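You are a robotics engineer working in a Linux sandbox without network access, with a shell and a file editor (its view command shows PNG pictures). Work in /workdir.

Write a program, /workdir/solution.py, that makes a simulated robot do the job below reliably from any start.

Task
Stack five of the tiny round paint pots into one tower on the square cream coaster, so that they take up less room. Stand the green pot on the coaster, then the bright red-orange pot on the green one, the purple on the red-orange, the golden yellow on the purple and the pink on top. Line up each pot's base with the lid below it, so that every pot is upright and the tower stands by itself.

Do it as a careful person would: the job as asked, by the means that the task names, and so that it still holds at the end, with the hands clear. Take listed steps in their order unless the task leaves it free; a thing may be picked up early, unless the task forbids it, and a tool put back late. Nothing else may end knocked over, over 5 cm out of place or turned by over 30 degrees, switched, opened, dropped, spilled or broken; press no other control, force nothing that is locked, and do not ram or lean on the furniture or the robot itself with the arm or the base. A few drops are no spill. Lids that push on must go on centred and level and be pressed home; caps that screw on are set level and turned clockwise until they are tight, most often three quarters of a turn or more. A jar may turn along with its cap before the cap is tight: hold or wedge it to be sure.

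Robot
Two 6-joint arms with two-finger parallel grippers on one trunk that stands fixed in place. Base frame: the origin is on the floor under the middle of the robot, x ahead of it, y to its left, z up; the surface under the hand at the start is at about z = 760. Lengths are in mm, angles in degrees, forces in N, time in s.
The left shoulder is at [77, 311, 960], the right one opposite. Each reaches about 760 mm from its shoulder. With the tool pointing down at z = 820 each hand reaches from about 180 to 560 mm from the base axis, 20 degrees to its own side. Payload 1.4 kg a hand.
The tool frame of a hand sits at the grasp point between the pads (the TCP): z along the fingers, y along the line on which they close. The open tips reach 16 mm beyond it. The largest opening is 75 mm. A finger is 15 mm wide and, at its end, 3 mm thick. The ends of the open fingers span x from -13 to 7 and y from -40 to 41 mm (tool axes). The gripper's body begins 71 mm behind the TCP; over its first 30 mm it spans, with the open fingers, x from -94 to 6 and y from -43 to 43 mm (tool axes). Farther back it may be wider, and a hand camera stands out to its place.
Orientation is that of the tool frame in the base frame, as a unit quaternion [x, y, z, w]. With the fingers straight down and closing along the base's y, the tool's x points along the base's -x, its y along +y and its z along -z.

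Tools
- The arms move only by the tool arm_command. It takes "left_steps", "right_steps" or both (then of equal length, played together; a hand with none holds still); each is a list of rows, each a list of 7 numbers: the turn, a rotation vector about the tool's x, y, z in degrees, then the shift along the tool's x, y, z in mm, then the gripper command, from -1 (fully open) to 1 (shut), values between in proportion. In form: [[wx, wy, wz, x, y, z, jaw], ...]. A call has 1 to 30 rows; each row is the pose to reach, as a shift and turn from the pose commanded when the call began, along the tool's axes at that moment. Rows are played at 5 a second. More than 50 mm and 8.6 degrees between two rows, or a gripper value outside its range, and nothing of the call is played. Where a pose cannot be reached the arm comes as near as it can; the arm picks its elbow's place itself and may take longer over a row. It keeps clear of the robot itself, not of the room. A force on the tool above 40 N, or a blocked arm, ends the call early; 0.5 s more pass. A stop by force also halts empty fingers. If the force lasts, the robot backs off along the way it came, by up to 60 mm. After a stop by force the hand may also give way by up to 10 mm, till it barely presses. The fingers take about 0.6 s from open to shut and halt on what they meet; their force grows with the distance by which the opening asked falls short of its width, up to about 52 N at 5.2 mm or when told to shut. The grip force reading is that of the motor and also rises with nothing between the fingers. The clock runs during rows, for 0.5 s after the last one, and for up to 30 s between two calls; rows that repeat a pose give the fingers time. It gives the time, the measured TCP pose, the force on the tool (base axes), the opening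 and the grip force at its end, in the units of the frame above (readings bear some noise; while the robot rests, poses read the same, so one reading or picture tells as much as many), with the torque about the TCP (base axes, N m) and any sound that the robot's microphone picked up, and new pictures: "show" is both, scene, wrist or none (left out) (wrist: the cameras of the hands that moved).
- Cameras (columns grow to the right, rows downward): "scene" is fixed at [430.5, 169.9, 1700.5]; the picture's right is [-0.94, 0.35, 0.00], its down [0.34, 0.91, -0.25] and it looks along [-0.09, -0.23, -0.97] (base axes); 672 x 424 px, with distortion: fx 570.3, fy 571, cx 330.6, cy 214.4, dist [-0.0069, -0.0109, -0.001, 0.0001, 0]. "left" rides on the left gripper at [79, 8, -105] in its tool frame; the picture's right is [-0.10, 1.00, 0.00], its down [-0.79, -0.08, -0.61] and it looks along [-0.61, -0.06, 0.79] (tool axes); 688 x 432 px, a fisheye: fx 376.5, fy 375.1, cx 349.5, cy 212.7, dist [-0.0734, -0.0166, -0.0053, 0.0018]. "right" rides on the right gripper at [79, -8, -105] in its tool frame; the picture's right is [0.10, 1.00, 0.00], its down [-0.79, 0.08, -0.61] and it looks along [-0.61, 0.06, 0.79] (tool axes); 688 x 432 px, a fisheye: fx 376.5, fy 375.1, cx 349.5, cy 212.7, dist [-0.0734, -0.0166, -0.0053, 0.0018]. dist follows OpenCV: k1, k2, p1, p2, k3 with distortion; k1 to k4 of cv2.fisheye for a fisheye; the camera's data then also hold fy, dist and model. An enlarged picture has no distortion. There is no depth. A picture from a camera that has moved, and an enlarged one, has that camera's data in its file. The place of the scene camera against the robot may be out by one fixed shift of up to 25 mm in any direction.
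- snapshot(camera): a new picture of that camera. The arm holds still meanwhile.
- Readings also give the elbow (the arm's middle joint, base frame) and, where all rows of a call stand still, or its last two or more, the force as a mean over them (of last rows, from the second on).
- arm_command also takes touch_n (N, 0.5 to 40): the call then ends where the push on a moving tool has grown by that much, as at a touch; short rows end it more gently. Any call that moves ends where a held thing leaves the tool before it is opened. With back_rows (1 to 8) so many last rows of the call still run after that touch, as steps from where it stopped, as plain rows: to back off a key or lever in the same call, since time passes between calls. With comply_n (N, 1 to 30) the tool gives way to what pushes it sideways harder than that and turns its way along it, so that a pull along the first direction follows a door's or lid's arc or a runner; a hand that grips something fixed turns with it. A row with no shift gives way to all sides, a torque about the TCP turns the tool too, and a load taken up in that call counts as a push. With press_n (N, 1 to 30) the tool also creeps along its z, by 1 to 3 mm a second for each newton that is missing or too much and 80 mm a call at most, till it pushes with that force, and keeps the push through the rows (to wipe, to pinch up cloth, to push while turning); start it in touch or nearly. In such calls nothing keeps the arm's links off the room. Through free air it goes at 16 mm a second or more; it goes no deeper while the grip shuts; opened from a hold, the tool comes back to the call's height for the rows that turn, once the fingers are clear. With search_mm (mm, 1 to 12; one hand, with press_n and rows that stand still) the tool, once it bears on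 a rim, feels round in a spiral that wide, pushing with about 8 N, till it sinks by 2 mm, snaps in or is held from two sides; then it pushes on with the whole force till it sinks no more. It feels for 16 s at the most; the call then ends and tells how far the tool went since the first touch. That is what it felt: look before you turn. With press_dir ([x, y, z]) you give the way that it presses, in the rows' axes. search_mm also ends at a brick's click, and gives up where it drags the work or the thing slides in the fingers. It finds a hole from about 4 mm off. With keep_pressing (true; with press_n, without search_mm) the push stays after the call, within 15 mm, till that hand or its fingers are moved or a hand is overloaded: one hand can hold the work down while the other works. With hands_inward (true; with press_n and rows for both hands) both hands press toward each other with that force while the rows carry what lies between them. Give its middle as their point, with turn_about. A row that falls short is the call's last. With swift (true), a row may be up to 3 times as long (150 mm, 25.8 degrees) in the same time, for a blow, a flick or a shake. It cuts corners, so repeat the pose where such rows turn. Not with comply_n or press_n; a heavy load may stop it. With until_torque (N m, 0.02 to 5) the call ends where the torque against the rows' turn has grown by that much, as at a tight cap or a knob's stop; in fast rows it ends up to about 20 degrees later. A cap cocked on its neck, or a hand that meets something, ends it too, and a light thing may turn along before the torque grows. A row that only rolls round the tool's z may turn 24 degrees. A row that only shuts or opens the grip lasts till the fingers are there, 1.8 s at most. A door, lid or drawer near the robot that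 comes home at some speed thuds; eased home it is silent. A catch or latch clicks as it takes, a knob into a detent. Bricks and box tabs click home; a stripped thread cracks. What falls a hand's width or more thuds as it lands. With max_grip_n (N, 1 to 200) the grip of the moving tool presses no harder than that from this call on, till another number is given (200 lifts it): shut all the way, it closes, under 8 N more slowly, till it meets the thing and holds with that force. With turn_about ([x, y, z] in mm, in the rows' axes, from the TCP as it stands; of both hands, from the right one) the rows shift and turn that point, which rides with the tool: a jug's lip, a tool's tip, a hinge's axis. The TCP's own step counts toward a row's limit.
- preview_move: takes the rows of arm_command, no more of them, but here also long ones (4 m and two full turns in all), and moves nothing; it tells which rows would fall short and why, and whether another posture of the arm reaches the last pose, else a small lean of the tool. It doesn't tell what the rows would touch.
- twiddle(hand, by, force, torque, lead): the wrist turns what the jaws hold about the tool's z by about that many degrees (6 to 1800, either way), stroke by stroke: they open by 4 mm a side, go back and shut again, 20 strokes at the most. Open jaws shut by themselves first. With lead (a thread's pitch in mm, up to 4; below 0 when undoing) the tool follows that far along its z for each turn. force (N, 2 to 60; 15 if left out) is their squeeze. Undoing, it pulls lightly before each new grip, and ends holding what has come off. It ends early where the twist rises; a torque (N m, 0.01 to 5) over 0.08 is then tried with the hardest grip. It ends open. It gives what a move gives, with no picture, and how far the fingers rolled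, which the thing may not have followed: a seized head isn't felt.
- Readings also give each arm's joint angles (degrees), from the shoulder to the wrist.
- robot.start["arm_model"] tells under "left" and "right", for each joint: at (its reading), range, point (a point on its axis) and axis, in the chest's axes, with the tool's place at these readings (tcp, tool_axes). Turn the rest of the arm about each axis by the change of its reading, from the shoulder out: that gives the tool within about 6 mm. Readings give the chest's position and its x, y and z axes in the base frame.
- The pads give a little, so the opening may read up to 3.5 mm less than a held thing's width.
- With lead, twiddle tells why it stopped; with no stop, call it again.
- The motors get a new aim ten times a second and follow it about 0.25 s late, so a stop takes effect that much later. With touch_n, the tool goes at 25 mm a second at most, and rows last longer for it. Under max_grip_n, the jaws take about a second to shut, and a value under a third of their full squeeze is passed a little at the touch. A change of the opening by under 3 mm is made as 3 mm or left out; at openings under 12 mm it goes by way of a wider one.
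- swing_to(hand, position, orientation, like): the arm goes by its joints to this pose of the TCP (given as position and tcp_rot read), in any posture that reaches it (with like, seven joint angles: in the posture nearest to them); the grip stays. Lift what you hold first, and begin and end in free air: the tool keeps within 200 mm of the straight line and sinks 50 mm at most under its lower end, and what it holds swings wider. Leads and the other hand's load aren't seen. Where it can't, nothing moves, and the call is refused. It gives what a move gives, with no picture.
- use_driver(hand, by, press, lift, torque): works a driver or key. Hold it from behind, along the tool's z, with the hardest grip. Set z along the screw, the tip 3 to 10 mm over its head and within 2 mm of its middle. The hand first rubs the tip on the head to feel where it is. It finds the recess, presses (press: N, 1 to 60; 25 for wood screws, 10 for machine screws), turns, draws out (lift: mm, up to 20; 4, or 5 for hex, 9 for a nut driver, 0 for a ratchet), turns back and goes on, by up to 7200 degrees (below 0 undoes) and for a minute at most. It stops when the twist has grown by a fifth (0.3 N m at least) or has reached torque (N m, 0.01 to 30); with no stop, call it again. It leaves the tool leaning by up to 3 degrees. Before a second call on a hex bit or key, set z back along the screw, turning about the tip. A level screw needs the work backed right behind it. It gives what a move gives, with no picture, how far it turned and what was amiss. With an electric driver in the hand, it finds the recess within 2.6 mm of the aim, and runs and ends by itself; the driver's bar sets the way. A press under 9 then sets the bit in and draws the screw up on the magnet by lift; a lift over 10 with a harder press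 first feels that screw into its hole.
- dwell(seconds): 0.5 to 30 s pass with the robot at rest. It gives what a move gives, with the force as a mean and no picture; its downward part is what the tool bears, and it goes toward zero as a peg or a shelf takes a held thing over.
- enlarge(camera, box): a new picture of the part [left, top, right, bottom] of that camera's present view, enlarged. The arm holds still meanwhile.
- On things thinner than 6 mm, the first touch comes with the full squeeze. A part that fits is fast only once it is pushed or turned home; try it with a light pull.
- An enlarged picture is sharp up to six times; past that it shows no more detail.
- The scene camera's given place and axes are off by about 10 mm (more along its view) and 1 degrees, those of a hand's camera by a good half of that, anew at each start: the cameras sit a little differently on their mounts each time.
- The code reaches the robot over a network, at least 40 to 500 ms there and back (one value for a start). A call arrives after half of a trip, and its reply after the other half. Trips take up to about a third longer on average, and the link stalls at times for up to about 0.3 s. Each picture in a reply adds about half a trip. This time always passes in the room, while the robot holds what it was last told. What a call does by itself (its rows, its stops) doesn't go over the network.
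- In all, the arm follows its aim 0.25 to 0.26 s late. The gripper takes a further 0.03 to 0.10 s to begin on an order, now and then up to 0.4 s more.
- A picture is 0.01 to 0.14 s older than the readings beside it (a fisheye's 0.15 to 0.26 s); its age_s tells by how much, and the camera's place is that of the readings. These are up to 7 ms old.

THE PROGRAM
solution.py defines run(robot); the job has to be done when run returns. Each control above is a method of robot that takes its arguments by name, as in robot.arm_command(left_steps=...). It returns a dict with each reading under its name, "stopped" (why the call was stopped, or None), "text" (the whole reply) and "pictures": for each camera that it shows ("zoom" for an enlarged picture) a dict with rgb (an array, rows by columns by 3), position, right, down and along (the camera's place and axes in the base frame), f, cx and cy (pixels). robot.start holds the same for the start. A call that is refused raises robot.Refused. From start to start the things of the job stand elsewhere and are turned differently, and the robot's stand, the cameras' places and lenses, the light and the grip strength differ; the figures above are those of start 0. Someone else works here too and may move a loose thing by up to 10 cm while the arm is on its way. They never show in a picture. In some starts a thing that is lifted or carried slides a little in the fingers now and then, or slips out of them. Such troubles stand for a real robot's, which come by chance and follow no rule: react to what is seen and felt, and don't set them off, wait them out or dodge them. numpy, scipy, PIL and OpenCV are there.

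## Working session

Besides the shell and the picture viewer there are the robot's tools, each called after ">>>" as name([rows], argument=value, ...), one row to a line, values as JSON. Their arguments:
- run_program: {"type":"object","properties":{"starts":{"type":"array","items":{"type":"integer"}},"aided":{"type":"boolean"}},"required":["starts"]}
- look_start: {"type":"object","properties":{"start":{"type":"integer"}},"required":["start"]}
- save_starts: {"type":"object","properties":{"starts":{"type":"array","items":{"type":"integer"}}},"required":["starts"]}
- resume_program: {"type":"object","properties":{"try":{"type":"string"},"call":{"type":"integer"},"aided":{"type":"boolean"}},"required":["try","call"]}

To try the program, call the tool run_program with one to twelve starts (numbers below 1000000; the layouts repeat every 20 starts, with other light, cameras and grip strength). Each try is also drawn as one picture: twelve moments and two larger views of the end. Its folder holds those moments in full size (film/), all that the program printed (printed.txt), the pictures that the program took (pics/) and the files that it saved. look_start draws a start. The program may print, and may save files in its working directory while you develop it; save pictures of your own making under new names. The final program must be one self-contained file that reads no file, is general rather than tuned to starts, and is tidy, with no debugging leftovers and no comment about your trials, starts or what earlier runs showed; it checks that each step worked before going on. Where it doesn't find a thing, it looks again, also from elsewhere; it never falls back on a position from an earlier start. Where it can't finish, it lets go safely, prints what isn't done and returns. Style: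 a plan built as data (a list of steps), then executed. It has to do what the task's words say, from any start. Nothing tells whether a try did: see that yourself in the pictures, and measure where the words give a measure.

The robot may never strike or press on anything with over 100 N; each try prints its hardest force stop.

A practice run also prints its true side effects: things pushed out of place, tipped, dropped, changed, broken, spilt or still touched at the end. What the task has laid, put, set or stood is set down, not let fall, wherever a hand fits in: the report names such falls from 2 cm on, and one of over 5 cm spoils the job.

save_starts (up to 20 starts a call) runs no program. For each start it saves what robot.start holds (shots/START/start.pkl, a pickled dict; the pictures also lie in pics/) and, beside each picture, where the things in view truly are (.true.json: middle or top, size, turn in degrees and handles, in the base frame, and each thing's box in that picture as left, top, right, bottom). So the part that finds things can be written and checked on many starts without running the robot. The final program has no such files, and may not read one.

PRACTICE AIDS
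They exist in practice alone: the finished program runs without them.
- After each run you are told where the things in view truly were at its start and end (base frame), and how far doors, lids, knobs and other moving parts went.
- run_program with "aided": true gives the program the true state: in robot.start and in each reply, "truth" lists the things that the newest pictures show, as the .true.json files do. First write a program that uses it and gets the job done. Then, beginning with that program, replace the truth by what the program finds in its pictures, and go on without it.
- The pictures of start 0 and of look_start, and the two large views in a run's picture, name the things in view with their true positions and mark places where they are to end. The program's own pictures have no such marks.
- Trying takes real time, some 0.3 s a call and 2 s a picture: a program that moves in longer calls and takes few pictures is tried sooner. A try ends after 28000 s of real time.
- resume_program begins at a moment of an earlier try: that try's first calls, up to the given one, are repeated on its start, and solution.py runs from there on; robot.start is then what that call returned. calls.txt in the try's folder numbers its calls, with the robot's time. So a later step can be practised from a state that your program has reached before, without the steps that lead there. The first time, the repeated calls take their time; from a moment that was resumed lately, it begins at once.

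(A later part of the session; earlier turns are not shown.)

```bash
cd /workdir && ls && wc -l src/*.py && cat src/a_head.py src/b_view.py
```

```text
an1.py
an2.py
an3.py
an4.py
an5.py
an6.py
an7.py
an8.py
build.py
calls.py
devwrap.py
e1.py
e2.py
exp
explore_base.py
kin.py
lg.py
lid.py
mont.py
pics
runs
shots
solution.py
src
start0
t1.py
t2.py
t3.py
t4.py
t5.py
tmp
v.py
vo.py
   93 src/a_head.py
  208 src/b_view.py
  151 src/c_things.py
  183 src/d_arm.py
   31 src/e_room.py
  340 src/f_job.py
 1006 total
"""Stack five paint pots into one tower on the square coaster.

The joints are soft and their readings are some millimetres out, so the hands are
steered by sight. The scene camera maps the grain of the table; a hand camera finds
its own true pose on that map; and the pale ring round each lid gives the pose of a
pot, standing or held. Lengths are in mm.
"""
from dataclasses import dataclass

import cv2
import numpy as np
from scipy.optimize import least_squares
from scipy.spatial.transform import Rotation

ORDER = ("green", "red-orange", "purple", "yellow", "pink")
HUES = {"green": 125, "red-orange": 13, "purple": 268, "yellow": 34, "pink": 335}

TABLE_Z = 760.0
WORK_AREA = np.array([[190.0, -340.0], [800.0, 340.0]])
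COASTER_SIDE, COASTER_HEIGHT = 70.0, 8.0
POT_HEIGHT = 20.0
RING_HEIGHT, RING_RADIUS, RING_TUBE = 19.7, 12.68, 0.82  # the pale ring round a lid

FULL_OPENING, PICK_OPENING, RELEASE_OPENING = 75.0, 46.0, 56.0
GRIP_FORCE = 18.0
CRUISE_Z, HOVER = 925.0, 40.0
FINGER_APEX = np.array([7.0, 1.2, 16.0])  # tool frame; y counts from the inner face
GRIP_POINT = np.array([-2.0, 0.0, 6.0])  # where the lid's middle sits in the tool frame
UP = np.array([0.0, 0.0, 1.0])


class Trouble(Exception):
    """A step did not work."""


# ---------------------------------------------------------------- geometry

def unit(v):
    return v / np.linalg.norm(v, axis=-1, keepdims=True)


def turn(vector):
    return Rotation.from_rotvec(vector).as_matrix()


def turn_vector(matrix):
    return Rotation.from_matrix(matrix).as_rotvec()


def wrap(angle, period=360.0):
    return (angle + period / 2) % period - period / 2


def lean(normal):
    """Degrees between a direction and the vertical."""
    return float(np.degrees(np.arccos(np.clip(normal[2], -1, 1))))


def turn_onto(a, b):
    """The least rotation that takes the direction a to b."""
    axis = np.cross(a, b)
    size = np.linalg.norm(axis)
    return turn(axis / (size + 1e-12) * np.arctan2(size, a @ b))


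def plane_axes(normal):
    return turn_onto(UP, normal).T[:2]


def tool_axes(heading, tilt):
    """A hand with a level closing line, its fingers leaning by tilt toward heading."""
    angles = np.stack(np.broadcast_arrays(heading, 180.0 - np.asarray(tilt)), -1)
    return Rotation.from_euler("ZY", angles, degrees=True).as_matrix()


def heading_of(direction):
    return np.degrees(np.arctan2(direction[..., 1], direction[..., 0]))


def between(first, last, count):
    """Poses evenly spaced from one pose (left out) to another."""
    share = np.arange(1, count + 1)[:, None] / count
    return first[0] + share * (last[0] - first[0]), turn(share * turn_vector(last[1] @ first[1].T)) @ first[1]


def apart(a, b):
    """Level distance between two points."""
    return float(np.hypot(a[0] - b[0], a[1] - b[1]))


def point(xy, z):
    return np.array([xy[0], xy[1], z], float)


# ---------------------------------------------------------------- pictures

def sample(image, pixels, how=cv2.INTER_LINEAR):
    return cv2.remap(image, np.float32(pixels), None, how, borderMode=cv2.BORDER_REPLICATE)


def blur(image, sigma):
    return cv2.GaussianBlur(image, (0, 0), sigma)


def grey(rgb):
    return cv2.cvtColor(rgb, cv2.COLOR_RGB2GRAY)


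def level_grid(corner, shape, step, z):
    column, row = np.meshgrid(np.arange(shape[1]), np.arange(shape[0]))
    return np.stack([corner[0] + column * step, corner[1] + row * step, np.full(row.shape, z)], -1)


class View:
    """A picture with its lens and its pose (axes: right, down and along as columns)."""

    def __init__(self, picture):
        self.rgb = np.ascontiguousarray(picture["rgb"], np.uint8)
        self.size = np.array(self.rgb.shape[1::-1])
        self.focal = np.array([picture["f"], picture.get("fy", picture["f"])], float)
        self.middle = np.array([picture["cx"], picture["cy"]], float)
        self.fisheye = picture.get("model") == "fisheye"
        self.dist = np.array(picture.get("dist", np.zeros(5)), float)
        told = np.array([picture["right"], picture["down"], picture["along"]]).T
        self.axes = Rotation.from_matrix(told).as_matrix()
        self.place = np.array(picture["position"], float)

    def pixels(self, rays):
        x, y, z = np.moveaxis(rays, -1, 0)
        k = self.dist
        if self.fisheye:
            r = np.hypot(x, y) + 1e-9
            t = np.minimum(np.arctan2(r, z), 1.4)
            s = t * np.polyval([*k[::-1], 1], t * t) / r
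            x, y = x * s, y * s
        else:
            x, y = x / np.maximum(z, 1e-3), y / np.maximum(z, 1e-3)
            r = np.minimum(x * x + y * y, 1.5)
            s = np.polyval([k[4], k[1], k[0], 1], r)
            x, y = (x * s + 2 * k[2] * x * y + k[3] * (r + 2 * x * x),
                    y * s + 2 * k[3] * x * y + k[2] * (r + 2 * y * y))
        return np.stack([x, y], -1) * self.focal + self.middle

    def project(self, points):
        return self.pixels((points - self.place) @ self.axes)

    def rays(self, pixels):
        """Unit rays in the camera's own axes."""
        flat = ((np.asarray(pixels, float) - self.middle) / self.focal).reshape(-1, 1, 2)
        undistort = cv2.fisheye.undistortPoints if self.fisheye else cv2.undistortPoints
        flat = undistort(flat, np.eye(3), self.dist).reshape(-1, 2)
        return unit(np.c_[flat, np.ones(len(flat))])

    def holds(self, pixels, edge=2):
        inside = np.all((pixels > edge) & (pixels < self.size - 1 - edge), -1)
        if self.fisheye:
            inside &= np.linalg.norm((pixels - self.middle) / self.focal, axis=-1) < 0.88
        return inside

    def flatten(self, centre, normal, span, step):
        """A square of a plane as seen face on: its picture, its points and which are in view."""
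        a, b = plane_axes(normal)
        t = np.arange(-span, span + step / 2, step)
        points = centre + t[None, :, None] * a + t[:, None, None] * b
        pixels = self.project(points)
        fineness = step * self.focal[0] / np.linalg.norm(centre - self.place)
        rgb = blur(self.rgb, 0.4 * fineness) if fineness > 1.5 else self.rgb
        return sample(rgb, pixels), points, self.holds(pixels)

    def box_round(self, centre, radius):
        """The square of this picture that shows a ball, kept within the picture."""
        half = np.clip(self.focal[0] * radius / np.linalg.norm(centre - self.place), 55, 200)
        u, v = np.clip(self.project(centre), half, self.size - half)
        return [int(u - half), int(v - half), int(u + half), int(v + half)]


def grain(image, valid, step):
    """The speckle of a top view, with light and shade taken out."""
    weight = np.float32(valid)

    def mean(values, mm):
        return blur(values * weight, mm / step) / (blur(weight, mm / step) + 1e-3)

    light = np.log(np.float32(image) + 12)
    speckle = mean(light, 0.6) - mean(light, 4.0)
    return speckle / np.sqrt(np.abs(mean(speckle**2, 6.0)) + 4e-4) * weight


class TableMap:
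    """The table's speckle seen from above. Its frame is the one that all places are kept in."""

    def __init__(self, views):
        self.step = 0.5
        self.corner = WORK_AREA[0] - 70
        shape = tuple(((WORK_AREA[1] + 70 - self.corner) / self.step).astype(int)[::-1])
        self.speckle = np.zeros(shape, np.float32)
        self.known = np.zeros(shape, bool)
        for view in views:
            self.extend(view)

    def _top_view(self, view, points, step):
        pixels = view.project(points)
        coarseness = np.sum((points - view.place)**2, -1) / (view.place[2] - TABLE_Z) / view.focal[0]
        valid = view.holds(pixels) & (coarseness < 2.3)
        image = grey(view.rgb)
        if view.fisheye:
            valid &= sample(blur(view.rgb.max(2), 4), pixels) > 45
            image = blur(image, 0.8 * step)
        return grain(sample(image, pixels, cv2.INTER_CUBIC), valid, step), pixels, valid

    def extend(self, view):
        """Add what a view shows of the parts not mapped yet."""
        points = level_grid(self.corner, self.known.shape, self.step, TABLE_Z)
        speckle, _, valid = self._top_view(view, points, self.step)
        self.speckle = np.where(self.known, self.speckle, speckle)
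        self.known |= valid

    def rescale(self, factor, about):
        self.corner = about[:2] + factor * (self.corner - about[:2])
        self.step *= factor

    def _matches(self, view, skip, patch, search):
        """Pixels of a view and the table points whose surroundings look the same."""
        step = self.step * skip
        reach = np.clip(3 * (view.place[2] - TABLE_Z), 220, 340)
        first = np.maximum(0, (view.place[:2] - reach - self.corner) / self.step).astype(int)
        last = np.maximum(0, (view.place[:2] + reach - self.corner) / self.step).astype(int)
        part = self.speckle[first[1]:last[1], first[0]:last[0]]
        half, slack = int(patch / step), int(np.ceil(search / step))
        rim = half + slack
        pixels, places = [], []
        if min(part.shape) > (2 * rim + 4) * skip:
            part = np.ascontiguousarray(blur(part, 0.4 * skip)[::skip, ::skip])
            points = level_grid(self.corner + first * self.step, part.shape, step, TABLE_Z)
            seen, source, valid = self._top_view(view, points, step)
            whole = cv2.erode(np.uint8(valid), np.ones((2 * half - 1,) * 2, np.uint8))
            stride = max(3, int(np.sqrt(whole.sum() / 450)))
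            for i, j in np.argwhere(whole[rim:-rim - 1:stride, rim:-rim - 1:stride]) * stride + rim:
                fit = cv2.matchTemplate(part[i - rim:i + rim + 1, j - rim:j + rim + 1],
                                        seen[i - half:i + half + 1, j - half:j + half + 1],
                                        cv2.TM_CCOEFF_NORMED)
                _, best, _, (x, y) = cv2.minMaxLoc(fit)
                if best > 0.4 and 0 < x < 2 * slack and 0 < y < 2 * slack:
                    before, after = fit[[y, y - 1], [x - 1, x]], fit[[y, y + 1], [x + 1, x]]
                    peak = np.array([x, y]) + (after - before) / (2 * (2 * best - before - after) + 1e-9)
                    pixels.append(source[i, j])
                    places.append(points[i, j] + point((peak - slack) * step, 0))
        return np.reshape(pixels, (-1, 2)), np.reshape(places, (-1, 3))

    def _align(self, view, skip, patch, search, tolerance):
        """Move a view's pose onto the map; returns the matches that agree with it."""
        pixels, places = self._matches(view, skip, patch, search)
        if len(pixels) < 15:
            return pixels[:0], places[:0]
        rays = view.rays(pixels)
        _, agree = cv2.findHomography(places[:, :2] - places[:, :2].mean(0), rays[:, :2] / rays[:, 2:],
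                                      cv2.RANSAC, tolerance, maxIters=4000)
        if agree is None or agree.sum() < 12:
            return pixels[:0], places[:0]
        agree = agree.ravel() > 0

        def miss(x):
            told = rays @ (turn(x[:3] / 100) @ view.axes).T
            return (unit(places - view.place - x[3:]) - told) * view.focal[0]

        x = least_squares(lambda x: miss(x)[agree].ravel(), np.zeros(6), loss="soft_l1", f_scale=0.3).x
        if np.linalg.norm(x[:3]) > 25 or np.linalg.norm(x[3:]) > 70:
            return pixels[:0], places[:0]
        good = np.linalg.norm(miss(x), axis=1) < 1.2
        view.axes, view.place = turn(x[:3] / 100) @ view.axes, view.place + x[3:]
        return pixels[good], places[good]

    def locate(self, view):
        """Correct a hand camera's pose. Returns the matches used, or None if it is lost."""
        axes, place = view.axes, view.place
        for search, nudge in ((14, (0, 0)), (45, (0, 0)), (45, (5, 0)), (45, (-5, 0)), (45, (0, 5)), (45, (0, -5))):
            view.axes, view.place = turn(np.radians([*nudge, 0])) @ axes, place
            self._align(view, 2, 12, search, 0.02)
            if len(self._align(view, 2, 10, 6, 0.008)[0]) < 40:
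                continue
            pixels, places = self._align(view, 1, 8, 1.5, 0.004)
            if len(pixels) >= 60:
                return pixels, places
        view.axes, view.place = axes, place
        return None


def scene_camera_turn(scene_place, sightings):
    """The turn of the scene camera that makes its map agree best with hand-camera views."""
    def miss(x):
        misses = []
        for (view, pixels, places), move in zip(sightings, x[2:].reshape(-1, 6)):
            rays = (places - scene_place) @ turn([x[0] / 100, x[1] / 100, 0]).T
            true = scene_place + rays * (TABLE_Z - scene_place[2]) / rays[:, 2:]
            seen = (true - view.place - move[3:]) @ turn(move[:3] / 100) @ view.axes
            misses.append((view.pixels(seen) - pixels).ravel())
        return np.concatenate(misses)

    x = least_squares(miss, np.zeros(2 + 6 * len(sightings)), loss="soft_l1", f_scale=0.2).x
    return turn([x[0] / 100, x[1] / 100, 0])
```

```bash
cd /workdir && cat src/c_things.py src/e_room.py
```

```text
# ---------------------------------------------------------------- finding things

@dataclass
class Lid:
    """The middle of a lid's ring, its normal and the direction in which its hinge lies."""
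    centre: np.ndarray
    normal: np.ndarray
    hinge: np.ndarray = None
    quality: float = 0.0

    @property
    def base(self):
        return self.centre - RING_HEIGHT * self.normal


def paleness(rgb):
    return np.log(np.float32(rgb.min(-1)) + 20)


def edge_directions(image, step, softness):
    gy, gx = np.gradient(blur(image, max(softness / step, 0.5)), step)
    size = np.hypot(gx, gy) + 0.06
    return gx / size, gy / size


def kernel_grid(radius, step):
    t = np.arange(-int(radius / step), int(radius / step) + 1) * step
    return np.meshgrid(t, t)


def lid_colour(view, centre, normal):
    """Which pot's paint shows inside a ring: None if it is washed out or no such paint."""
    rgb, points, _ = view.flatten(centre, normal, 9, 0.5)
    hsv = cv2.cvtColor(np.float32(rgb) / 255, cv2.COLOR_RGB2HSV)
    hsv = hsv[np.linalg.norm(points - centre, axis=-1) < 9]
    paint = hsv[hsv[:, 1] > 0.27]
    if len(paint) < 0.3 * len(hsv):
        return None
    hue = np.degrees(np.angle(np.exp(1j * np.radians(paint[:, 0])).mean()))
    name = min(HUES, key=lambda name: abs(wrap(hue - HUES[name])))
    return name if abs(wrap(hue - HUES[name])) < 35 else None


def ring_candidates(view, centre, normal, span, step):
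    """Places in a plane that look like the inner edge of a lid's ring, best first."""
    rgb, points, valid = view.flatten(centre, normal, span + 14, step)
    sight = view.place - centre
    slant = plane_axes(normal) @ sight / (sight @ normal)
    x, y = kernel_grid(14, step)
    r = np.hypot(x, y) + 1e-6
    edge = RING_RADIUS - RING_TUBE * np.minimum(np.hypot(1, (x * slant[0] + y * slant[1]) / r), 3)
    weight = np.exp(-0.5 * ((r - edge) / max(0.3, 0.6 * step))**2)
    weight /= weight.sum() * r
    gx, gy = edge_directions(paleness(rgb), step, 0.3)
    score = cv2.filter2D(gx * valid, -1, weight * x) + cv2.filter2D(gy * valid, -1, weight * y)
    peaks = (score > 0.4) & (score == cv2.dilate(score, np.ones((int(12 / step),) * 2, np.uint8)))
    return sorted(zip(score[peaks], points[peaks]), key=lambda found: -found[0])


def fit_ring(view, lid, freedom):
    """Fit both edges of a lid's ring. Freedom 2: in its plane; 3: also in depth; 5: also its normal."""
    pale = paleness(blur(view.rgb, 0.7))
    angle = np.tile(np.linspace(0, 2 * np.pi, 120, endpoint=False), 2)
    side = np.repeat([-1.0, 1.0], 120)
    centre, normal = lid.centre, lid.normal
    for span in (0.9, 0.6, 0.45, 0.35):
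        a, b = plane_axes(normal)
        outward = np.outer(np.cos(angle), a) + np.outer(np.sin(angle), b)
        sight = centre + RING_RADIUS * outward - view.place
        stretch = np.hypot(1, np.sum(sight * outward, 1) / (sight @ normal))
        t = np.arange(-span - 0.1, span + 0.11, 0.025)
        radii = RING_RADIUS + stretch[:, None] * (side[:, None] * RING_TUBE + t)
        pixels = view.project(centre + outward[:, None] * radii[..., None])
        profile = cv2.GaussianBlur(sample(pale, pixels), (13, 1), 2)
        slope = -side[:, None] * np.gradient(profile, 0.025, axis=1)
        best = slope.argmax(1)
        pixels = pixels[np.arange(len(best)), best]
        found = (best > 3) & (best < len(t) - 4) & (slope.max(1) > 0.3) & view.holds(pixels)
        if found.sum() < 40:
            return None
        rays = view.rays(pixels[found]) @ view.axes.T
        along = unit(centre - view.place)

        def pose(x):
            x = np.r_[x, np.zeros(5 - freedom)]
            return centre + x[0] * a + x[1] * b + x[2] * along, unit(normal + (x[3] * a + x[4] * b) / 12)

        def miss(x):
            c, n = pose(x)
            hits = view.place + rays * ((c - view.place) @ n / (rays @ n))[:, None]
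            return (np.linalg.norm(hits - c, axis=1) - RING_RADIUS) / stretch[found] - side[found] * RING_TUBE

        fit = least_squares(miss, np.zeros(freedom), loss="cauchy", f_scale=span / 6)
        centre, normal = pose(fit.x)
    return Lid(centre, normal, lid.hinge, np.sum(np.abs(fit.fun) < 0.15) / len(side))


def hinge_direction(view, lid):
    """The hinge is the pale, even flap beside the ring; a smaller tab lies opposite."""
    a, b = plane_axes(lid.normal)
    angle = np.radians(np.arange(0, 360, 3.0))
    outward = (np.outer(np.cos(angle), a) + np.outer(np.sin(angle), b))[:, None]
    across = np.cross(lid.normal, outward)

    def likeness(near, far, width):
        r, s = (v.reshape(1, -1, 1) for v in np.meshgrid(np.linspace(near, far, 6), np.linspace(-width, width, 9)))
        pale = paleness(sample(view.rgb, view.project(lid.centre + r * outward + s * across)))
        return pale.mean(1) - 2 * pale.std(1)

    score = likeness(14.5, 18.5, 3.2) + 0.6 * np.roll(likeness(14.2, 16.3, 2.8), len(angle) // 2)
    return outward[score.argmax(), 0]


def find_coaster(view, centre, span):
    """The score and the middle of the top of the best smooth cream square in a view, or None."""
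    step = 1.0
    rgb, points, valid = view.flatten(point(centre, TABLE_Z + COASTER_HEIGHT), UP, span + 40, step)
    pale = paleness(rgb)
    hsv = cv2.cvtColor(np.float32(blur(rgb, 1)) / 255, cv2.COLOR_RGB2HSV)
    rough = blur(np.abs(pale - blur(pale, 2)), 2)
    cream = np.float32(valid & (rough < 0.025) & (hsv[..., 1] < 0.42) & (hsv[..., 2] > 0.35))
    gx, gy = edge_directions(pale, step, 0.7)
    x, y = kernel_grid(50, step)
    best, place = 0.0, None
    for angle in np.radians(np.arange(0, 90, 4)):
        c, s = np.cos(angle), np.sin(angle)
        u, v = c * x + s * y, c * y - s * x
        ends = np.exp(-0.5 * (np.abs(u) - COASTER_SIDE / 2)**2) * (np.abs(v) < 30) * -np.sign(u)
        sides = np.exp(-0.5 * (np.abs(v) - COASTER_SIDE / 2)**2) * (np.abs(u) < 30) * -np.sign(v)
        edge = cv2.filter2D(gx * valid, -1, c * ends - s * sides) + cv2.filter2D(gy * valid, -1, s * ends + c * sides)
        inner = np.float32(np.maximum(np.abs(u), np.abs(v)) < 30)
        score = edge / np.sum(np.abs(ends) + np.abs(sides)) * cv2.filter2D(cream, -1, inner / inner.sum())
        if score.max() > best:
            best, place = float(score.max()), points[np.unravel_index(score.argmax(), score.shape)]
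    return (best, place) if best > 0.15 else None


def finger_apexes(views):
    """Rays to the tips of both fingers: they alone stay dark in views from several places."""
    brightest = np.max([view.rgb.max(2) for view in views], 0)
    dark = np.uint8(blur(brightest, 1.0) < 0.5 * np.median(brightest))
    dark = cv2.morphologyEx(dark, cv2.MORPH_OPEN, cv2.getStructuringElement(cv2.MORPH_ELLIPSE, (7, 7)))
    count, labels, stats, _ = cv2.connectedComponentsWithStats(dark)
    apexes = []
    for i in 1 + np.argsort(-stats[1:, cv2.CC_STAT_AREA])[:2]:
        rows, columns = np.nonzero(labels == i)
        if len(rows) > 2500:
            apexes.append([columns[rows < rows.min() + 5].mean(), rows.min()])
    return views[0].rays(sorted(apexes)) if len(apexes) == 2 else None



# ---------------------------------------------------------------- room for the hand

def hand_points(opening):
    """Points on the outside of a hand, in the tool frame."""
    outline = np.array([[7, -65, 22], [7, -6, 9], [6, 16, 3], [-4, 16, 3], [-24, -6, 9],
                        [-46, -31, 15], [-68, -44, 18], [-95, -51, 20], [-95, -65, 20]])
    steps = np.arange(0, len(outline) - 0.9, 0.5)
    x, z, thickness = (np.interp(steps, np.arange(len(outline)), column) for column in outline.T)
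    fingers = [np.c_[x, side * (opening / 2 + outer * thickness), z] for side in (-1, 1) for outer in (0, 1)]

    def block(xs, ys, zs):
        return np.stack(np.meshgrid(xs, ys, zs), -1).reshape(-1, 3)

    plate = block(np.linspace(-96, 6, 6), np.linspace(-50, 50, 5), [-65])
    motor = block([-17], [-20, 20], np.linspace(-90, -190, 5))
    stalk = block([10, 35, 60], [0], [-114])
    camera = block([68, 98], [-22, 0, 22], [-103, -135])
    return np.concatenate([*fingers, plate, motor, stalk, camera])


def clearances(places, axes, points, posts):
    """For each pose, the gap between points of the hand and each upright post (x, y, top, radius)."""
    world = (places[:, None] + points @ axes.transpose(0, 2, 1))[:, :, None]
    beside = np.linalg.norm(world[..., :2] - posts[:, :2], axis=-1) - posts[:, 3]
    return np.hypot(np.maximum(beside, 0), np.maximum(world[..., 2] - posts[:, 2], 0)).min(1)


def shortfall(value, wanted):
    return np.maximum(0, wanted - value)**2
```

```bash
cd /workdir && cat src/d_arm.py
```

```text
# ---------------------------------------------------------------- arms

class Kinematics:
    """One arm's joints, for many poses at a time."""

    ELBOW = 2
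    LEAST_BEND = np.radians(18)

    def __init__(self, start, side):
        model = start["arm_model"][side]
        chest, chest_axes = np.array(start["chest position"]), np.array(start["chest axes"])
        real = np.linalg.norm(model["axis"], axis=1) > 0.5
        self.home = np.radians(model["at"])[real]
        self.limits = np.radians(model["range"])[real].T
        self.limits[0, self.ELBOW] = self.LEAST_BEND
        self.points = np.array(model["point"])[real] @ chest_axes + chest
        self.axes = unit(np.array(model["axis"])[real] @ chest_axes)
        self.tcp = np.array(model["tcp"]) @ chest_axes + chest
        self.tool = Rotation.from_matrix((np.array(model["tool_axes"]) @ chest_axes).T).as_matrix()

    def _chain(self, joints):
        rotation, shift = np.tile(np.eye(3), (len(joints), 1, 1)), np.zeros((len(joints), 3))
        points, axes = [], []
        for pivot, axis, angle in zip(self.points, self.axes, (joints - self.home).T):
            points.append(rotation @ pivot + shift)
            axes.append(rotation @ axis)
            rotation = rotation @ turn(np.outer(angle, axis))
            shift = points[-1] - rotation @ pivot
        return rotation @ self.tcp + shift, rotation @ self.tool, np.stack(points, 1), np.stack(axes, 1)

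    def forward(self, joints):
        return self._chain(np.atleast_2d(joints))[:2]

    def inverse(self, places, axes):
        """Joint angles for poses, and the room to the nearest joint limit (below 0: out of reach)."""
        places, axes = np.reshape(places, (-1, 3)), np.reshape(axes, (-1, 3, 3))
        joints = np.tile(np.radians([0.0, 45, 80, 35, 90, 0]), (len(places), 1))
        outward = places - self.points[0]
        joints[:, 0] = np.arctan2(outward[:, 1], outward[:, 0]) * np.sign(self.axes[0, 2])
        for _ in range(25):
            tcp, tool, pivots, hinges = self._chain(joints)
            miss = np.c_[places - tcp, 200 * turn_vector(axes @ tool.transpose(0, 2, 1))]
            if np.abs(miss).max() < 0.01:
                break
            slopes = np.concatenate([np.cross(hinges, tcp[:, None] - pivots), 200 * hinges], 2)
            step = np.linalg.solve(slopes @ slopes.transpose(0, 2, 1) + 25 * np.eye(6), slopes @ miss[..., None])[..., 0]
            step *= np.minimum(1, 0.5 / (np.abs(step).max(1, keepdims=True) + 1e-12))
            joints = np.clip(joints + step, *self.limits)
        room = np.degrees(np.minimum(joints - self.limits[0], self.limits[1] - joints).min(1))
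        return joints, np.where(np.abs(miss).max(1) < 0.5, room, -1.0)


class Arm:
    """One arm with its gripper and camera. Poses are true ones, in the map's frame."""

    FRICTION = np.radians([0.22, 0.8, 0.5, 0.3, 0.12, 0.25])  # how far each joint trails its aim

    def __init__(self, robot, side):
        self.robot, self.side = robot, side
        self.sign = 1 if side == "left" else -1
        self.model = Kinematics(robot.start, side)
        self.reply = robot.start
        self.aim = self.read()
        self.opening = FULL_OPENING
        self.shift, self.twist = np.zeros(3), np.eye(3)  # from the pose read to the true one
        self.sag = np.zeros(6)
        camera = View(robot.start["pictures"][side])
        self.mount_place = (camera.place - self.aim[0]) @ self.aim[1]
        self.mount_axes = self.aim[1].T @ camera.axes

    def reading(self, name):
        return self.reply[f"{self.side}_{name}"]

    def read(self):
        return np.array(self.reading("position"), float), Rotation.from_quat(self.reading("tcp_rot")).as_matrix()

    def pose(self):
        place, axes = self.read()
        return place + self.shift, self.twist @ axes

    def solve(self, places, axes):
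        return self.model.inverse(places - self.shift, self.twist.T @ axes)

    def _play(self, path, pace, **options):
        """Send joint angles as rows of at most pace mm; raises Trouble if the arm is stopped."""
        joints = [self.model.inverse(*self.aim)[0][0]]
        for goal in path:
            places, axes = self.model.forward(np.linspace(joints[-1], goal, 9))
            length = np.linalg.norm(np.diff(places, axis=0), axis=1).max() * 8
            angle = np.linalg.norm(turn_vector(axes[1:] @ axes[:-1].transpose(0, 2, 1)), axis=1).max() * 8
            rows = int(max(length / pace, np.degrees(angle) / min(7, pace / 3))) + 1
            joints.extend(np.linspace(joints[-1], goal, rows + 1)[1:])
        places, axes = self.model.forward(np.array(joints[1:]))
        for first in range(0, len(places), 30):
            part = slice(first, first + 30)
            turns = np.degrees(turn_vector(self.aim[1].T @ axes[part]))
            self._send(np.c_[turns, (places[part] - self.aim[0]) @ self.aim[1]],
                       (places[part][-1], axes[part][-1]), **options)

    def _send(self, rows, aim, **options):
        jaw = np.full(len(rows), 1 - 2 * self.opening / FULL_OPENING)
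        self.reply = self.robot.arm_command(**{f"{self.side}_steps": np.c_[rows, jaw].tolist()}, **options)
        self.aim = aim
        if self.reply["stopped"] or "out of reach" in self.reply["text"]:
            self.aim = self.read()
            raise Trouble(f"the {self.side} arm stopped short ({self.reply['stopped'] or 'out of reach'})")

    def _joints(self, place, axes):
        (joints,), (room,) = self.solve(place, axes)
        if room < 0:
            raise Trouble(f"the {self.side} arm cannot reach that far")
        return joints

    def travel(self, poses, pace=30):
        """Go through poses on straight lines and come to rest."""
        goal = self._joints(*poses[-1])
        legs = []
        for first, last in zip([self.pose(), *poses], poses):
            angle = np.degrees(np.linalg.norm(turn_vector(last[1] @ first[1].T)))
            legs.append(between(first, last, int(max(np.linalg.norm(last[0] - first[0]) / pace, angle / 6)) + 1))
        joints, _ = self.solve(*map(np.concatenate, zip(*legs)))
        self._play(np.array([*joints, goal]) + self.sag, pace)

    def fly(self, place, axes):
        """Go up, across over everything on the table, and down."""
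        here, here_axes = self.pose()
        self.travel([(point(here, max(here[2], CRUISE_Z)), here_axes),
                     (point(place, max(place[2], CRUISE_Z)), axes), (place, axes)])

    def stance(self, place, heading):
        """The most upright pose that reaches a place."""
        axes = tool_axes(heading, np.arange(0, 63, 3.0))
        _, room = self.solve(np.tile(place, (len(axes), 1)), axes)
        return np.array(place, float), axes[np.argmax(room > 3)]

    def park(self):
        self.fly(*self.stance((230, 520 * self.sign, 1010), 40 * self.sign))

    def creep(self, place, axes, free=True):
        """A short, exact move: each joint is aimed beyond its goal by what friction holds back."""
        goal = self._joints(place, axes)
        now = self.model.inverse(*self.read())[0][0]
        lead = self.sag + np.clip((goal - now) / 0.15, -self.FRICTION, self.FRICTION)
        self._play([now + lead, goal + lead, goal + lead, goal + lead, goal + self.sag], 6)
        if free:
            short = goal - self.model.inverse(*self.read())[0][0]
            self.sag += 0.4 * np.clip(short, -self.FRICTION, self.FRICTION)

    def set_jaws(self, opening, rows=4, **options):
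        self.opening = opening
        self._send(np.zeros((rows, 6)), self.aim, **options)

    def picture(self):
        """A new view from the hand, posed where the hand is thought to be."""
        view = View(self.robot.snapshot(camera=self.side)["pictures"][self.side])
        place, axes = self.pose()
        view.place, view.axes = place + axes @ self.mount_place, axes @ self.mount_axes
        return view

    def close_up(self, view, box):
        zoom = View(self.robot.enlarge(camera=self.side, box=box)["pictures"]["zoom"])
        zoom.place, zoom.axes = view.place, view.axes
        return zoom

    def seen_at(self, view):
        """Take the hand's true pose from its located view."""
        axes = view.axes @ self.mount_axes.T
        place, told = self.read()
        self.shift, self.twist = view.place - axes @ self.mount_place - place, axes @ told.T

    def calibrate(self, apex_rays):
        """Find the camera's place on the hand from the rays to both open fingertips."""
        rays = apex_rays @ self.mount_axes.T
        tips = FINGER_APEX + [0, self.reading("grip_width") / 2, 0]
        tips = np.array([tips * [1, -1, 1], tips])
        across = np.eye(3) - rays[:, :, None] * rays[:, None, :]
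        place = np.linalg.solve(across.sum(0), np.einsum("nij,nj->i", across, tips))
        believable = np.linalg.norm(place - self.mount_place) < 22
        if believable:
            self.mount_place = place
        return believable
```

```bash
cd /workdir && cat src/f_job.py; cat build.py devwrap.py lg.py v.py calls.py
```

```text
# ---------------------------------------------------------------- the job

class Job:
    """What is known of the table, and the steps that a plan is made of."""

    SURVEY = {"left": [((330, 60, 945), -20), ((350, 0, 935), -35), ((410, 50, 930), -45)],
              "right": [((330, -100, 945), 20), ((350, -30, 935), 0), ((420, -100, 930), 35)]}

    def __init__(self, robot):
        self.robot = robot
        self.arms = [Arm(robot, side) for side in ("left", "right")]
        self.arm = None  # the one at work; the other is parked
        self.table = None
        self.scaled = False
        self.coaster = None
        self.pots = {}
        self.tower = []
        self.held = None  # the lid of the held pot, in the tool frame
        self.origin = None  # the pose in which it was picked up

    # -- looking

    def use(self, arm):
        if self.arm not in (None, arm):
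            self.arm.park()
        self.arm = arm

    def look(self):
        view = self.arm.picture()
        found = self.table.locate(view)
        dbg('look', found and len(found[0]))
        if found:
            self.arm.seen_at(view)
        return view

    def scene_views(self):
        whole = View(self.robot.snapshot(camera="scene")["pictures"]["scene"])
        wanted = whole.project(level_grid(WORK_AREA[0], (35, 31), 20, TABLE_Z)).reshape(-1, 2)
        boxes = [[left, top, left + 256, top + 160] for left in (208, 0, 416) for top in (132, 0, 264)]
        return whole, [View(self.robot.enlarge(camera="scene", box=box)["pictures"]["zoom"]) for box in boxes
                       if np.all((wanted > box[:2]) & (wanted < box[2:]), 1).sum() > 25]

    def notice(self, views):
        """The best sighting of each pot that stands on the table."""
        seen = {}
        for view in views:
            ray = view.axes[:, 2] if view.fisheye else view.axes @ view.rays([view.size / 2])[0]
            height = TABLE_Z + RING_HEIGHT
            middle = view.place + ray * min((view.place[2] - height) / max(-ray[2], 0.01), 1200)
            for score, place in ring_candidates(view, point(middle, height), UP, 170, 0.5)[:8]:
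                name = lid_colour(view, place, UP)
                if name and np.all((place[:2] > WORK_AREA[0]) & (place[:2] < WORK_AREA[1])):
                    lid = Lid(place, UP, quality=score)
                    lid.hinge = hinge_direction(view, lid)
                    dbg('notice', name, round(float(score), 2), place, round(heading_of(lid.hinge)))
                    if name not in seen or score > seen[name].quality:
                        seen[name] = lid
        return seen

    def measure(self, view, name, expected, span=22):
        """A standing pot's lid, from a close-up round the place where it is expected."""
        zoom = self.arm.close_up(view, view.box_round(expected, span + 16))
        for _, place in ring_candidates(zoom, expected, UP, span, 0.35)[:2]:
            lid = fit_ring(zoom, Lid(place, UP), 3)
            dbg('measure', name, lid and (lid.centre, lid.centre - expected, round(float(lid.quality), 2), lid_colour(zoom, lid.centre, UP)))
            if lid and lid.quality > 0.4 and lid_colour(zoom, lid.centre, UP) in (name, None):
                lid.hinge = hinge_direction(zoom, lid)
                return lid
        return None

    def watch_held(self):
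        """Look at the held pot, which may have slid; returns its lid in the map's frame."""
        if not 20 < self.arm.reading("grip_width") < 30:
            raise Trouble("the pot is not between the fingers")
        view = self.look()
        place, axes = self.arm.pose()
        guess = Lid(place + axes @ self.held.centre, axes @ self.held.normal)
        zoom = self.arm.close_up(view, view.box_round(guess.centre, 28))
        best = fit_ring(zoom, guess, 5)
        for swing in (0, 8, -8, 16, -16, 26, -26):
            if best and best.quality > 0.6:
                break
            normal = turn(np.radians(swing) * axes[:, 1]) @ guess.normal
            for _, centre in ring_candidates(zoom, guess.centre, normal, 12, 0.3)[:1]:
                lid = fit_ring(zoom, Lid(centre, normal), 3)
                lid = lid and fit_ring(zoom, lid, 5)
                if lid and (best is None or lid.quality > best.quality):
                    best = lid
        dbg('held', best and ((best.centre - place) @ axes, best.normal @ axes, round(lean(best.normal), 1), round(float(best.quality), 2)), self.arm.reading("grip_width"))
        if best is None or best.quality < 0.35:
            return guess
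        self.held = Lid((best.centre - place) @ axes, best.normal @ axes)
        return best

    # -- choosing poses

    def posts(self, without):
        lids = [lid for name, lid in self.pots.items() if name not in without]
        return np.reshape([[*lid.centre + UP, 20] for lid in lids], (-1, 4))

    def rate(self, arm, places, axes, posts):
        """How awkward each pose is: near a joint limit, near another thing or leaning far."""
        room = np.minimum(arm.solve(places, axes)[1], arm.solve(places + HOVER * UP, axes)[1])
        points = hand_points(RELEASE_OPENING)
        low = np.array([[*self.coaster, 45], [0, 0, TABLE_Z, np.inf]])
        gaps = clearances(places, axes, points, np.r_[low[:1], posts])
        gaps = np.c_[gaps, clearances(places, axes, points[points[:, 2] < -40], low[1:])]
        tilt = np.degrees(np.arccos(-axes[:, 2, 2]))
        cost = (0.1 * shortfall(room, 10) + 0.005 * shortfall(gaps[:, 0], 20)
                + 0.04 * shortfall(gaps[:, 1:], 28).sum(1) + 0.002 * tilt**2 + 0.05 * shortfall(-tilt, -34))
        return np.where((room > 1.5) & (gaps[:, 1:].min(1) > 5), cost, np.inf)

    def choose_grip(self, name, target):
        """The arm and the pose that take a pot best, given where it is to be set down."""
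        lid = self.pots[name]
        tilt, heading = np.meshgrid(np.arange(0, 51, 4.0), np.arange(-130, 131, 10.0), indexing="ij")
        axes = tool_axes(heading.ravel(), tilt.ravel())
        places = lid.centre - axes @ GRIP_POINT
        off_hinge = np.degrees(np.arccos(np.abs(axes[:, :, 1] @ lid.hinge).clip(0, 1)))
        options = []
        for arm in self.arms:
            picking = self.rate(arm, places, axes, self.posts([name, *self.tower] if name in self.tower else [name]))
            placing = self.rate(arm, target + RING_HEIGHT * UP - axes @ GRIP_POINT, axes, self.posts([name, *self.tower]))
            cost = (picking + 0.01 * shortfall(off_hinge, 75)).reshape(tilt.shape)
            cost = (cost + placing.reshape(tilt.shape).min(1, keepdims=True)).ravel() + (arm is not self.arm)
            options.append((cost.min(), arm, cost.argmin()))
        cost, arm, best = min(options, key=lambda option: option[0])
        dbg('grip', name, [(round(c, 1), a.side, tilt.ravel()[i], heading.ravel()[i], round(off_hinge[i])) for c, a, i in options])
        if cost == np.inf:
            raise Trouble(f"no hand can take the {name} pot")
        return arm, places[best], axes[best]

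    def levelled(self, axes):
        """The nearest way to hold the hand in which the held pot is upright."""
        return turn_onto(axes @ self.held.normal, UP) @ axes

    def over(self, target, axes, gap):
        """Where the hand is when the held pot's base is a gap above a target."""
        return target + (RING_HEIGHT + gap) * UP - axes @ self.held.centre

    def choose_setting(self, name, target):
        swing = np.arange(-150, 151, 10.0)
        axes = turn(np.outer(np.radians(swing), UP)) @ self.levelled(self.arm.pose()[1])
        cost = self.rate(self.arm, self.over(target, axes, 0), axes, self.posts([name, *self.tower]))
        cost += 0.01 * np.abs(swing)
        dbg('setting', round(cost.min(), 1), swing[cost.argmin()])
        if cost.min() == np.inf:
            raise Trouble(f"the {name} pot cannot be set down from this grip")
        return axes[cost.argmin()]

    def top(self):
        """The point on which the next pot is to stand."""
        return self.pots[self.tower[-1]].centre + (POT_HEIGHT - RING_HEIGHT) * UP if self.tower else self.coaster

    # -- moving a pot

    def carry(self, name, place, axes):
        """Take the held pot across, no higher than the things on the way need."""
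        here = self.arm.pose()
        places, turned = between(here, (place, axes), int(apart(here[0], place) / 15) + 2)
        places, turned = np.r_[[here[0]], places], np.r_[[here[1]], turned]
        points = np.r_[hand_points(30), [self.held.base]]
        posts = self.posts([name]) + [0, 0, 0, 12]
        places[:, 2] = TABLE_Z + 32 - (turned @ self.held.base)[:, 2]
        for _ in range(30):
            places[:, 2] += 5 * (clearances(places, turned, points, posts).min(1, initial=99) < 18)
        heights = np.r_[places[0, 2], places[:, 2], place[2]]
        places[:, 2] = np.max([heights[:-2], heights[1:-1], heights[2:]], 0)
        self.arm.travel([*zip(places, turned), (place, axes)], pace=16)

    def lower_onto(self, target, axes):
        """Bring the held pot's base down onto a point, lining it up on the way."""
        gap = 14.0
        for attempt in range(30):
            axes = self.levelled(axes)
            self.arm.creep(self.over(target, axes, gap), axes, free=gap > 0)
            miss = self.watch_held().base - target
            dbg('lower', gap, miss, self.arm.reading('wrist_force'))
            lined_up = np.hypot(*miss[:2]) < 1.0 + 0.06 * attempt
            if lined_up and (miss[2] < 0.8 or gap < -5):
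                return
            if gap > 0 and np.hypot(*miss[:2]) < (2.5 if gap > 10 else 1.3 + 0.06 * attempt):
                gap = 5.0 if gap > 10 else -1.0
            elif gap < 0:
                gap = gap - 1.5 if lined_up else 5.0 if miss[2] < 2 else gap
        raise Trouble("the pot could not be lined up")

    def release(self):
        self.arm.set_jaws(RELEASE_OPENING)
        self.held = None
        place, axes = self.arm.pose()
        self.arm.travel([(place + HOVER * UP, axes)], pace=10)

    # -- steps

    def survey(self):
        """Map the table, learn how the cameras sit, and find the pots and the coaster."""
        for arm in self.arms:
            arm.park()
        whole, tiles = self.scene_views()
        self.table = TableMap(tiles)
        sightings, zooms = [], []
        for arm in self.arms:
            self.use(arm)
            own = []
            for place, heading in self.SURVEY[arm.side]:
                arm.fly(*arm.stance(place, heading))
                view = arm.picture()
                matches = self.table.locate(view)
                own.append(arm.close_up(view, [200, 30, 500, 330]))
                if matches:
                    arm.seen_at(view)
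                    sightings.append((view, *matches))
                    zooms.append((view, own[-1]))
            rays = finger_apexes(own)
            good = rays is not None and arm.calibrate(rays)
            dbg('mount', arm.side, good, arm.mount_place, len(sightings))
        correction = scene_camera_turn(whole.place, sightings)
        for view in (whole, *tiles):
            view.axes = correction @ view.axes
        self.table = TableMap(tiles)
        for view, zoom in zooms:
            if self.table.locate(view):
                self.table.extend(view)
                zoom.place, zoom.axes = view.place, view.axes
        self.look()
        views = tiles + [zoom for _, zoom in zooms]
        self.pots = self.notice(views)
        found = [find_coaster(view, WORK_AREA.mean(0), 300) for view in (whole, *(view for view, _ in zooms[::2]))]
        dbg('coasters', found)
        self.coaster = max(filter(None, found), key=lambda found: found[0])[1]
        dbg('pots', {n: l.centre for n, l in self.pots.items()}, self.coaster)

    def pick(self, name):
        for _ in range(4):
            arm, place, axes = self.choose_grip(name, self.top())
            self.use(arm)
            arm.fly(place + HOVER * UP, axes)
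            arm.set_jaws(PICK_OPENING, rows=2)
            view = self.look()
            expected = self.pots[name]
            lid = self.measure(view, name, expected.centre)
            if lid and not self.scaled:
                self.scaled = True
                factor = (view.place[2] - lid.base[2]) / (view.place[2] - TABLE_Z)
                dbg('scale', factor)
                self.table.rescale(factor, view.place)
                lid = self.measure(self.look(), name, point(lid.centre, TABLE_Z + RING_HEIGHT))
            if lid is None:
                self.search(name)
                continue
            self.pots[name] = lid
            if apart(lid.centre, expected.centre) < 10 and abs(lid.hinge @ expected.hinge) > 0.95:
                break
        else:
            raise Trouble(f"the {name} pot could not be approached")
        place = lid.centre - axes @ GRIP_POINT
        arm.creep(place + 24 * UP, axes)
        arm.creep(place + 18 * UP, axes)
        lid = self.measure(self.look(), name, lid.centre, span=10)
        if lid is None:
            raise Trouble(f"the {name} pot is gone")
        place = lid.centre - axes @ GRIP_POINT
        for attempt in range(10):
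            arm.creep(place, axes)
            self.look()
            miss = (arm.pose()[0] - place) @ axes
            dbg('descend', miss)
            if np.all(np.abs(miss) < np.array([2.0, 1.3, 2.0]) * (1 + 0.1 * attempt)):
                break
        place, axes = self.origin = arm.pose()
        self.held = Lid((lid.centre - place) @ axes * [1, 0, 1], UP @ axes)
        arm.set_jaws(0, rows=8, max_grip_n=GRIP_FORCE)
        self.watch_held()

    def place(self, name):
        for _ in range(3):
            target = self.top()
            axes = self.choose_setting(name, target)
            ahead = unit(-axes[:, 0] * [1, 1, 0]) * 18 * axes[2, 2]**8
            self.carry(name, self.over(target, axes, 32) + ahead, axes)
            self.watch_held()
            view = self.look()
            if self.tower:
                lid = self.measure(view, self.tower[-1], self.pots[self.tower[-1]].centre, span=14)
                if lid is None:
                    raise Trouble("the top of the tower is not where it was")
                self.pots[self.tower[-1]] = lid
            else:
                found = find_coaster(view, self.coaster, 120)
                dbg('coaster', found, self.coaster)
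                if found is None:
                    raise Trouble("the coaster is not where it was")
                self.coaster = found[1]
            if apart(self.top(), target) < 10:
                break
        self.lower_onto(self.top(), axes)
        self.release()

    def check(self, name):
        target = self.top()
        lid = self.measure(self.look(), name, target + RING_HEIGHT * UP, span=14)
        if lid is None:
            raise Trouble(f"the {name} pot is not on the tower")
        dbg('CHECK', name, lid.base - target)
        self.pots[name] = lid
        self.tower.append(name)

    def search(self, name):
        place, axes = self.arm.pose()
        self.arm.fly(*self.arm.stance(point(place + 30 * axes[:, 0], CRUISE_Z), heading_of(-axes[:, 0])))
        view = self.look()
        seen = self.notice([self.arm.close_up(view, [left, 0, left + 290, 290]) for left in (200, 20, 380)])
        if name not in seen:
            raise Trouble(f"the {name} pot is not to be seen")
        self.pots[name] = seen[name]

    def clear(self):
        self.use(None)


def make_plan():
    plan = [("survey",)]
    for name in ORDER:
        plan += [("pick", name), ("place", name), ("check", name)]
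    return plan + [("clear",)]


def run(robot):
    job = Job(robot)
    for action, *arguments in make_plan():
        dbg('STEP', action, arguments)
        try:
            getattr(job, action)(*arguments)
        except Trouble as trouble:
            dbg('TROUBLE', trouble)
            print("Not done:", action, arguments, trouble)
            return
import sys,glob
parts=sys.argv[1]; extra=sys.argv[2:]
s=''.join(open(f).read() for f in sorted(glob.glob(f'src/[{parts}]_*.py')))
for e in extra: s+='\n\n'+open(e).read()
open('solution.py','w').write(s)
compile(s,'solution.py','exec')
print(len(s.splitlines()),'lines')


# ---- dev recorder
import pickle as _pk, time as _time, traceback as _tb, builtins as _bi
_real_run = run
_DBG = []
def dbg(*a):
    with open('dbg.txt', 'a') as f:
        with np.printoptions(precision=2, suppress=True, linewidth=220):
            _bi.print(f'[{len(_DBG) - 1}]', *a, file=f)
class _Rec:
    def __init__(s, r):
        s._r = r; s.Refused = r.Refused; s.start = r.start; s._keep('start', {}, r.start)
    def _keep(s, n, k, o):
        o = dict(o)
        o['pictures'] = {c: {**p, 'rgb': cv2.imencode('.png', np.asarray(p['rgb']), [cv2.IMWRITE_PNG_COMPRESSION, 1])[1]} for c, p in o.get('pictures', {}).items()}
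        _DBG.append((n, k, o))
    def __getattr__(s, n):
        f = getattr(s._r, n)
        def g(**k):
            o = f(**k); s._keep(n, k, o); return o
        return g
def run(robot):
    try:
        _real_run(_Rec(robot))
    except Exception:
        dbg(_tb.format_exc()); raise
    finally:
        _pk.dump(_DBG, open('log.pkl', 'wb'))
import pickle,glob,cv2,numpy as np,time
from mont import mont
np.set_printoptions(precision=2,suppress=True,linewidth=200)
def src(parts='a-z'):
    return ''.join(open(f).read() for f in sorted(glob.glob(f'src/[{parts}]_*.py')))
class Pic(dict):
    def __getitem__(s,k):
        v=dict.__getitem__(s,k)
        return cv2.imdecode(v,1) if k=='rgb' else v
def load(d):
    L=pickle.load(open(d+'/log.pkl','rb'))
    for n,k,o in L: o['pictures']={c:Pic(p) for c,p in o['pictures'].items()}
    return L
def bgr(L,i):
    return list(L[i][2]['pictures'].values())[-1]['rgb'][...,::-1].copy()
import sys
from lg import *
d=sys.argv[1]; d=d if '/' in d else glob.glob(f'runs/{d}')[0]
L=load(d); cols=int(sys.argv[2]); W=int(sys.argv[3]); idx=[int(x) for x in sys.argv[4:]]
mont([bgr(L,i) for i in idx],cols,W=W,labels=idx)
import sys
from lg import *
d=sys.argv[1]; d=d if '/' in d else glob.glob(f'runs/{d}')[0]
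L=load(d); a,b=int(sys.argv[2]),int(sys.argv[3])
for i,(n,k,o) in list(enumerate(L))[a:b+1]:
    if n=='arm_command':
        s='left' if 'left_steps' in k else 'right'
        print(i,s,len(k[s+'_steps']),'t',o['time_s'],o[s+'_position'],o[s+'_joint angles'],'F',o[s+'_wrist_force'],'w',o[s+'_grip_width'],o['stopped'] or '', {a:b for a,b in k.items() if 'steps' not in a} or '')
    else: print(i,n,k)
```

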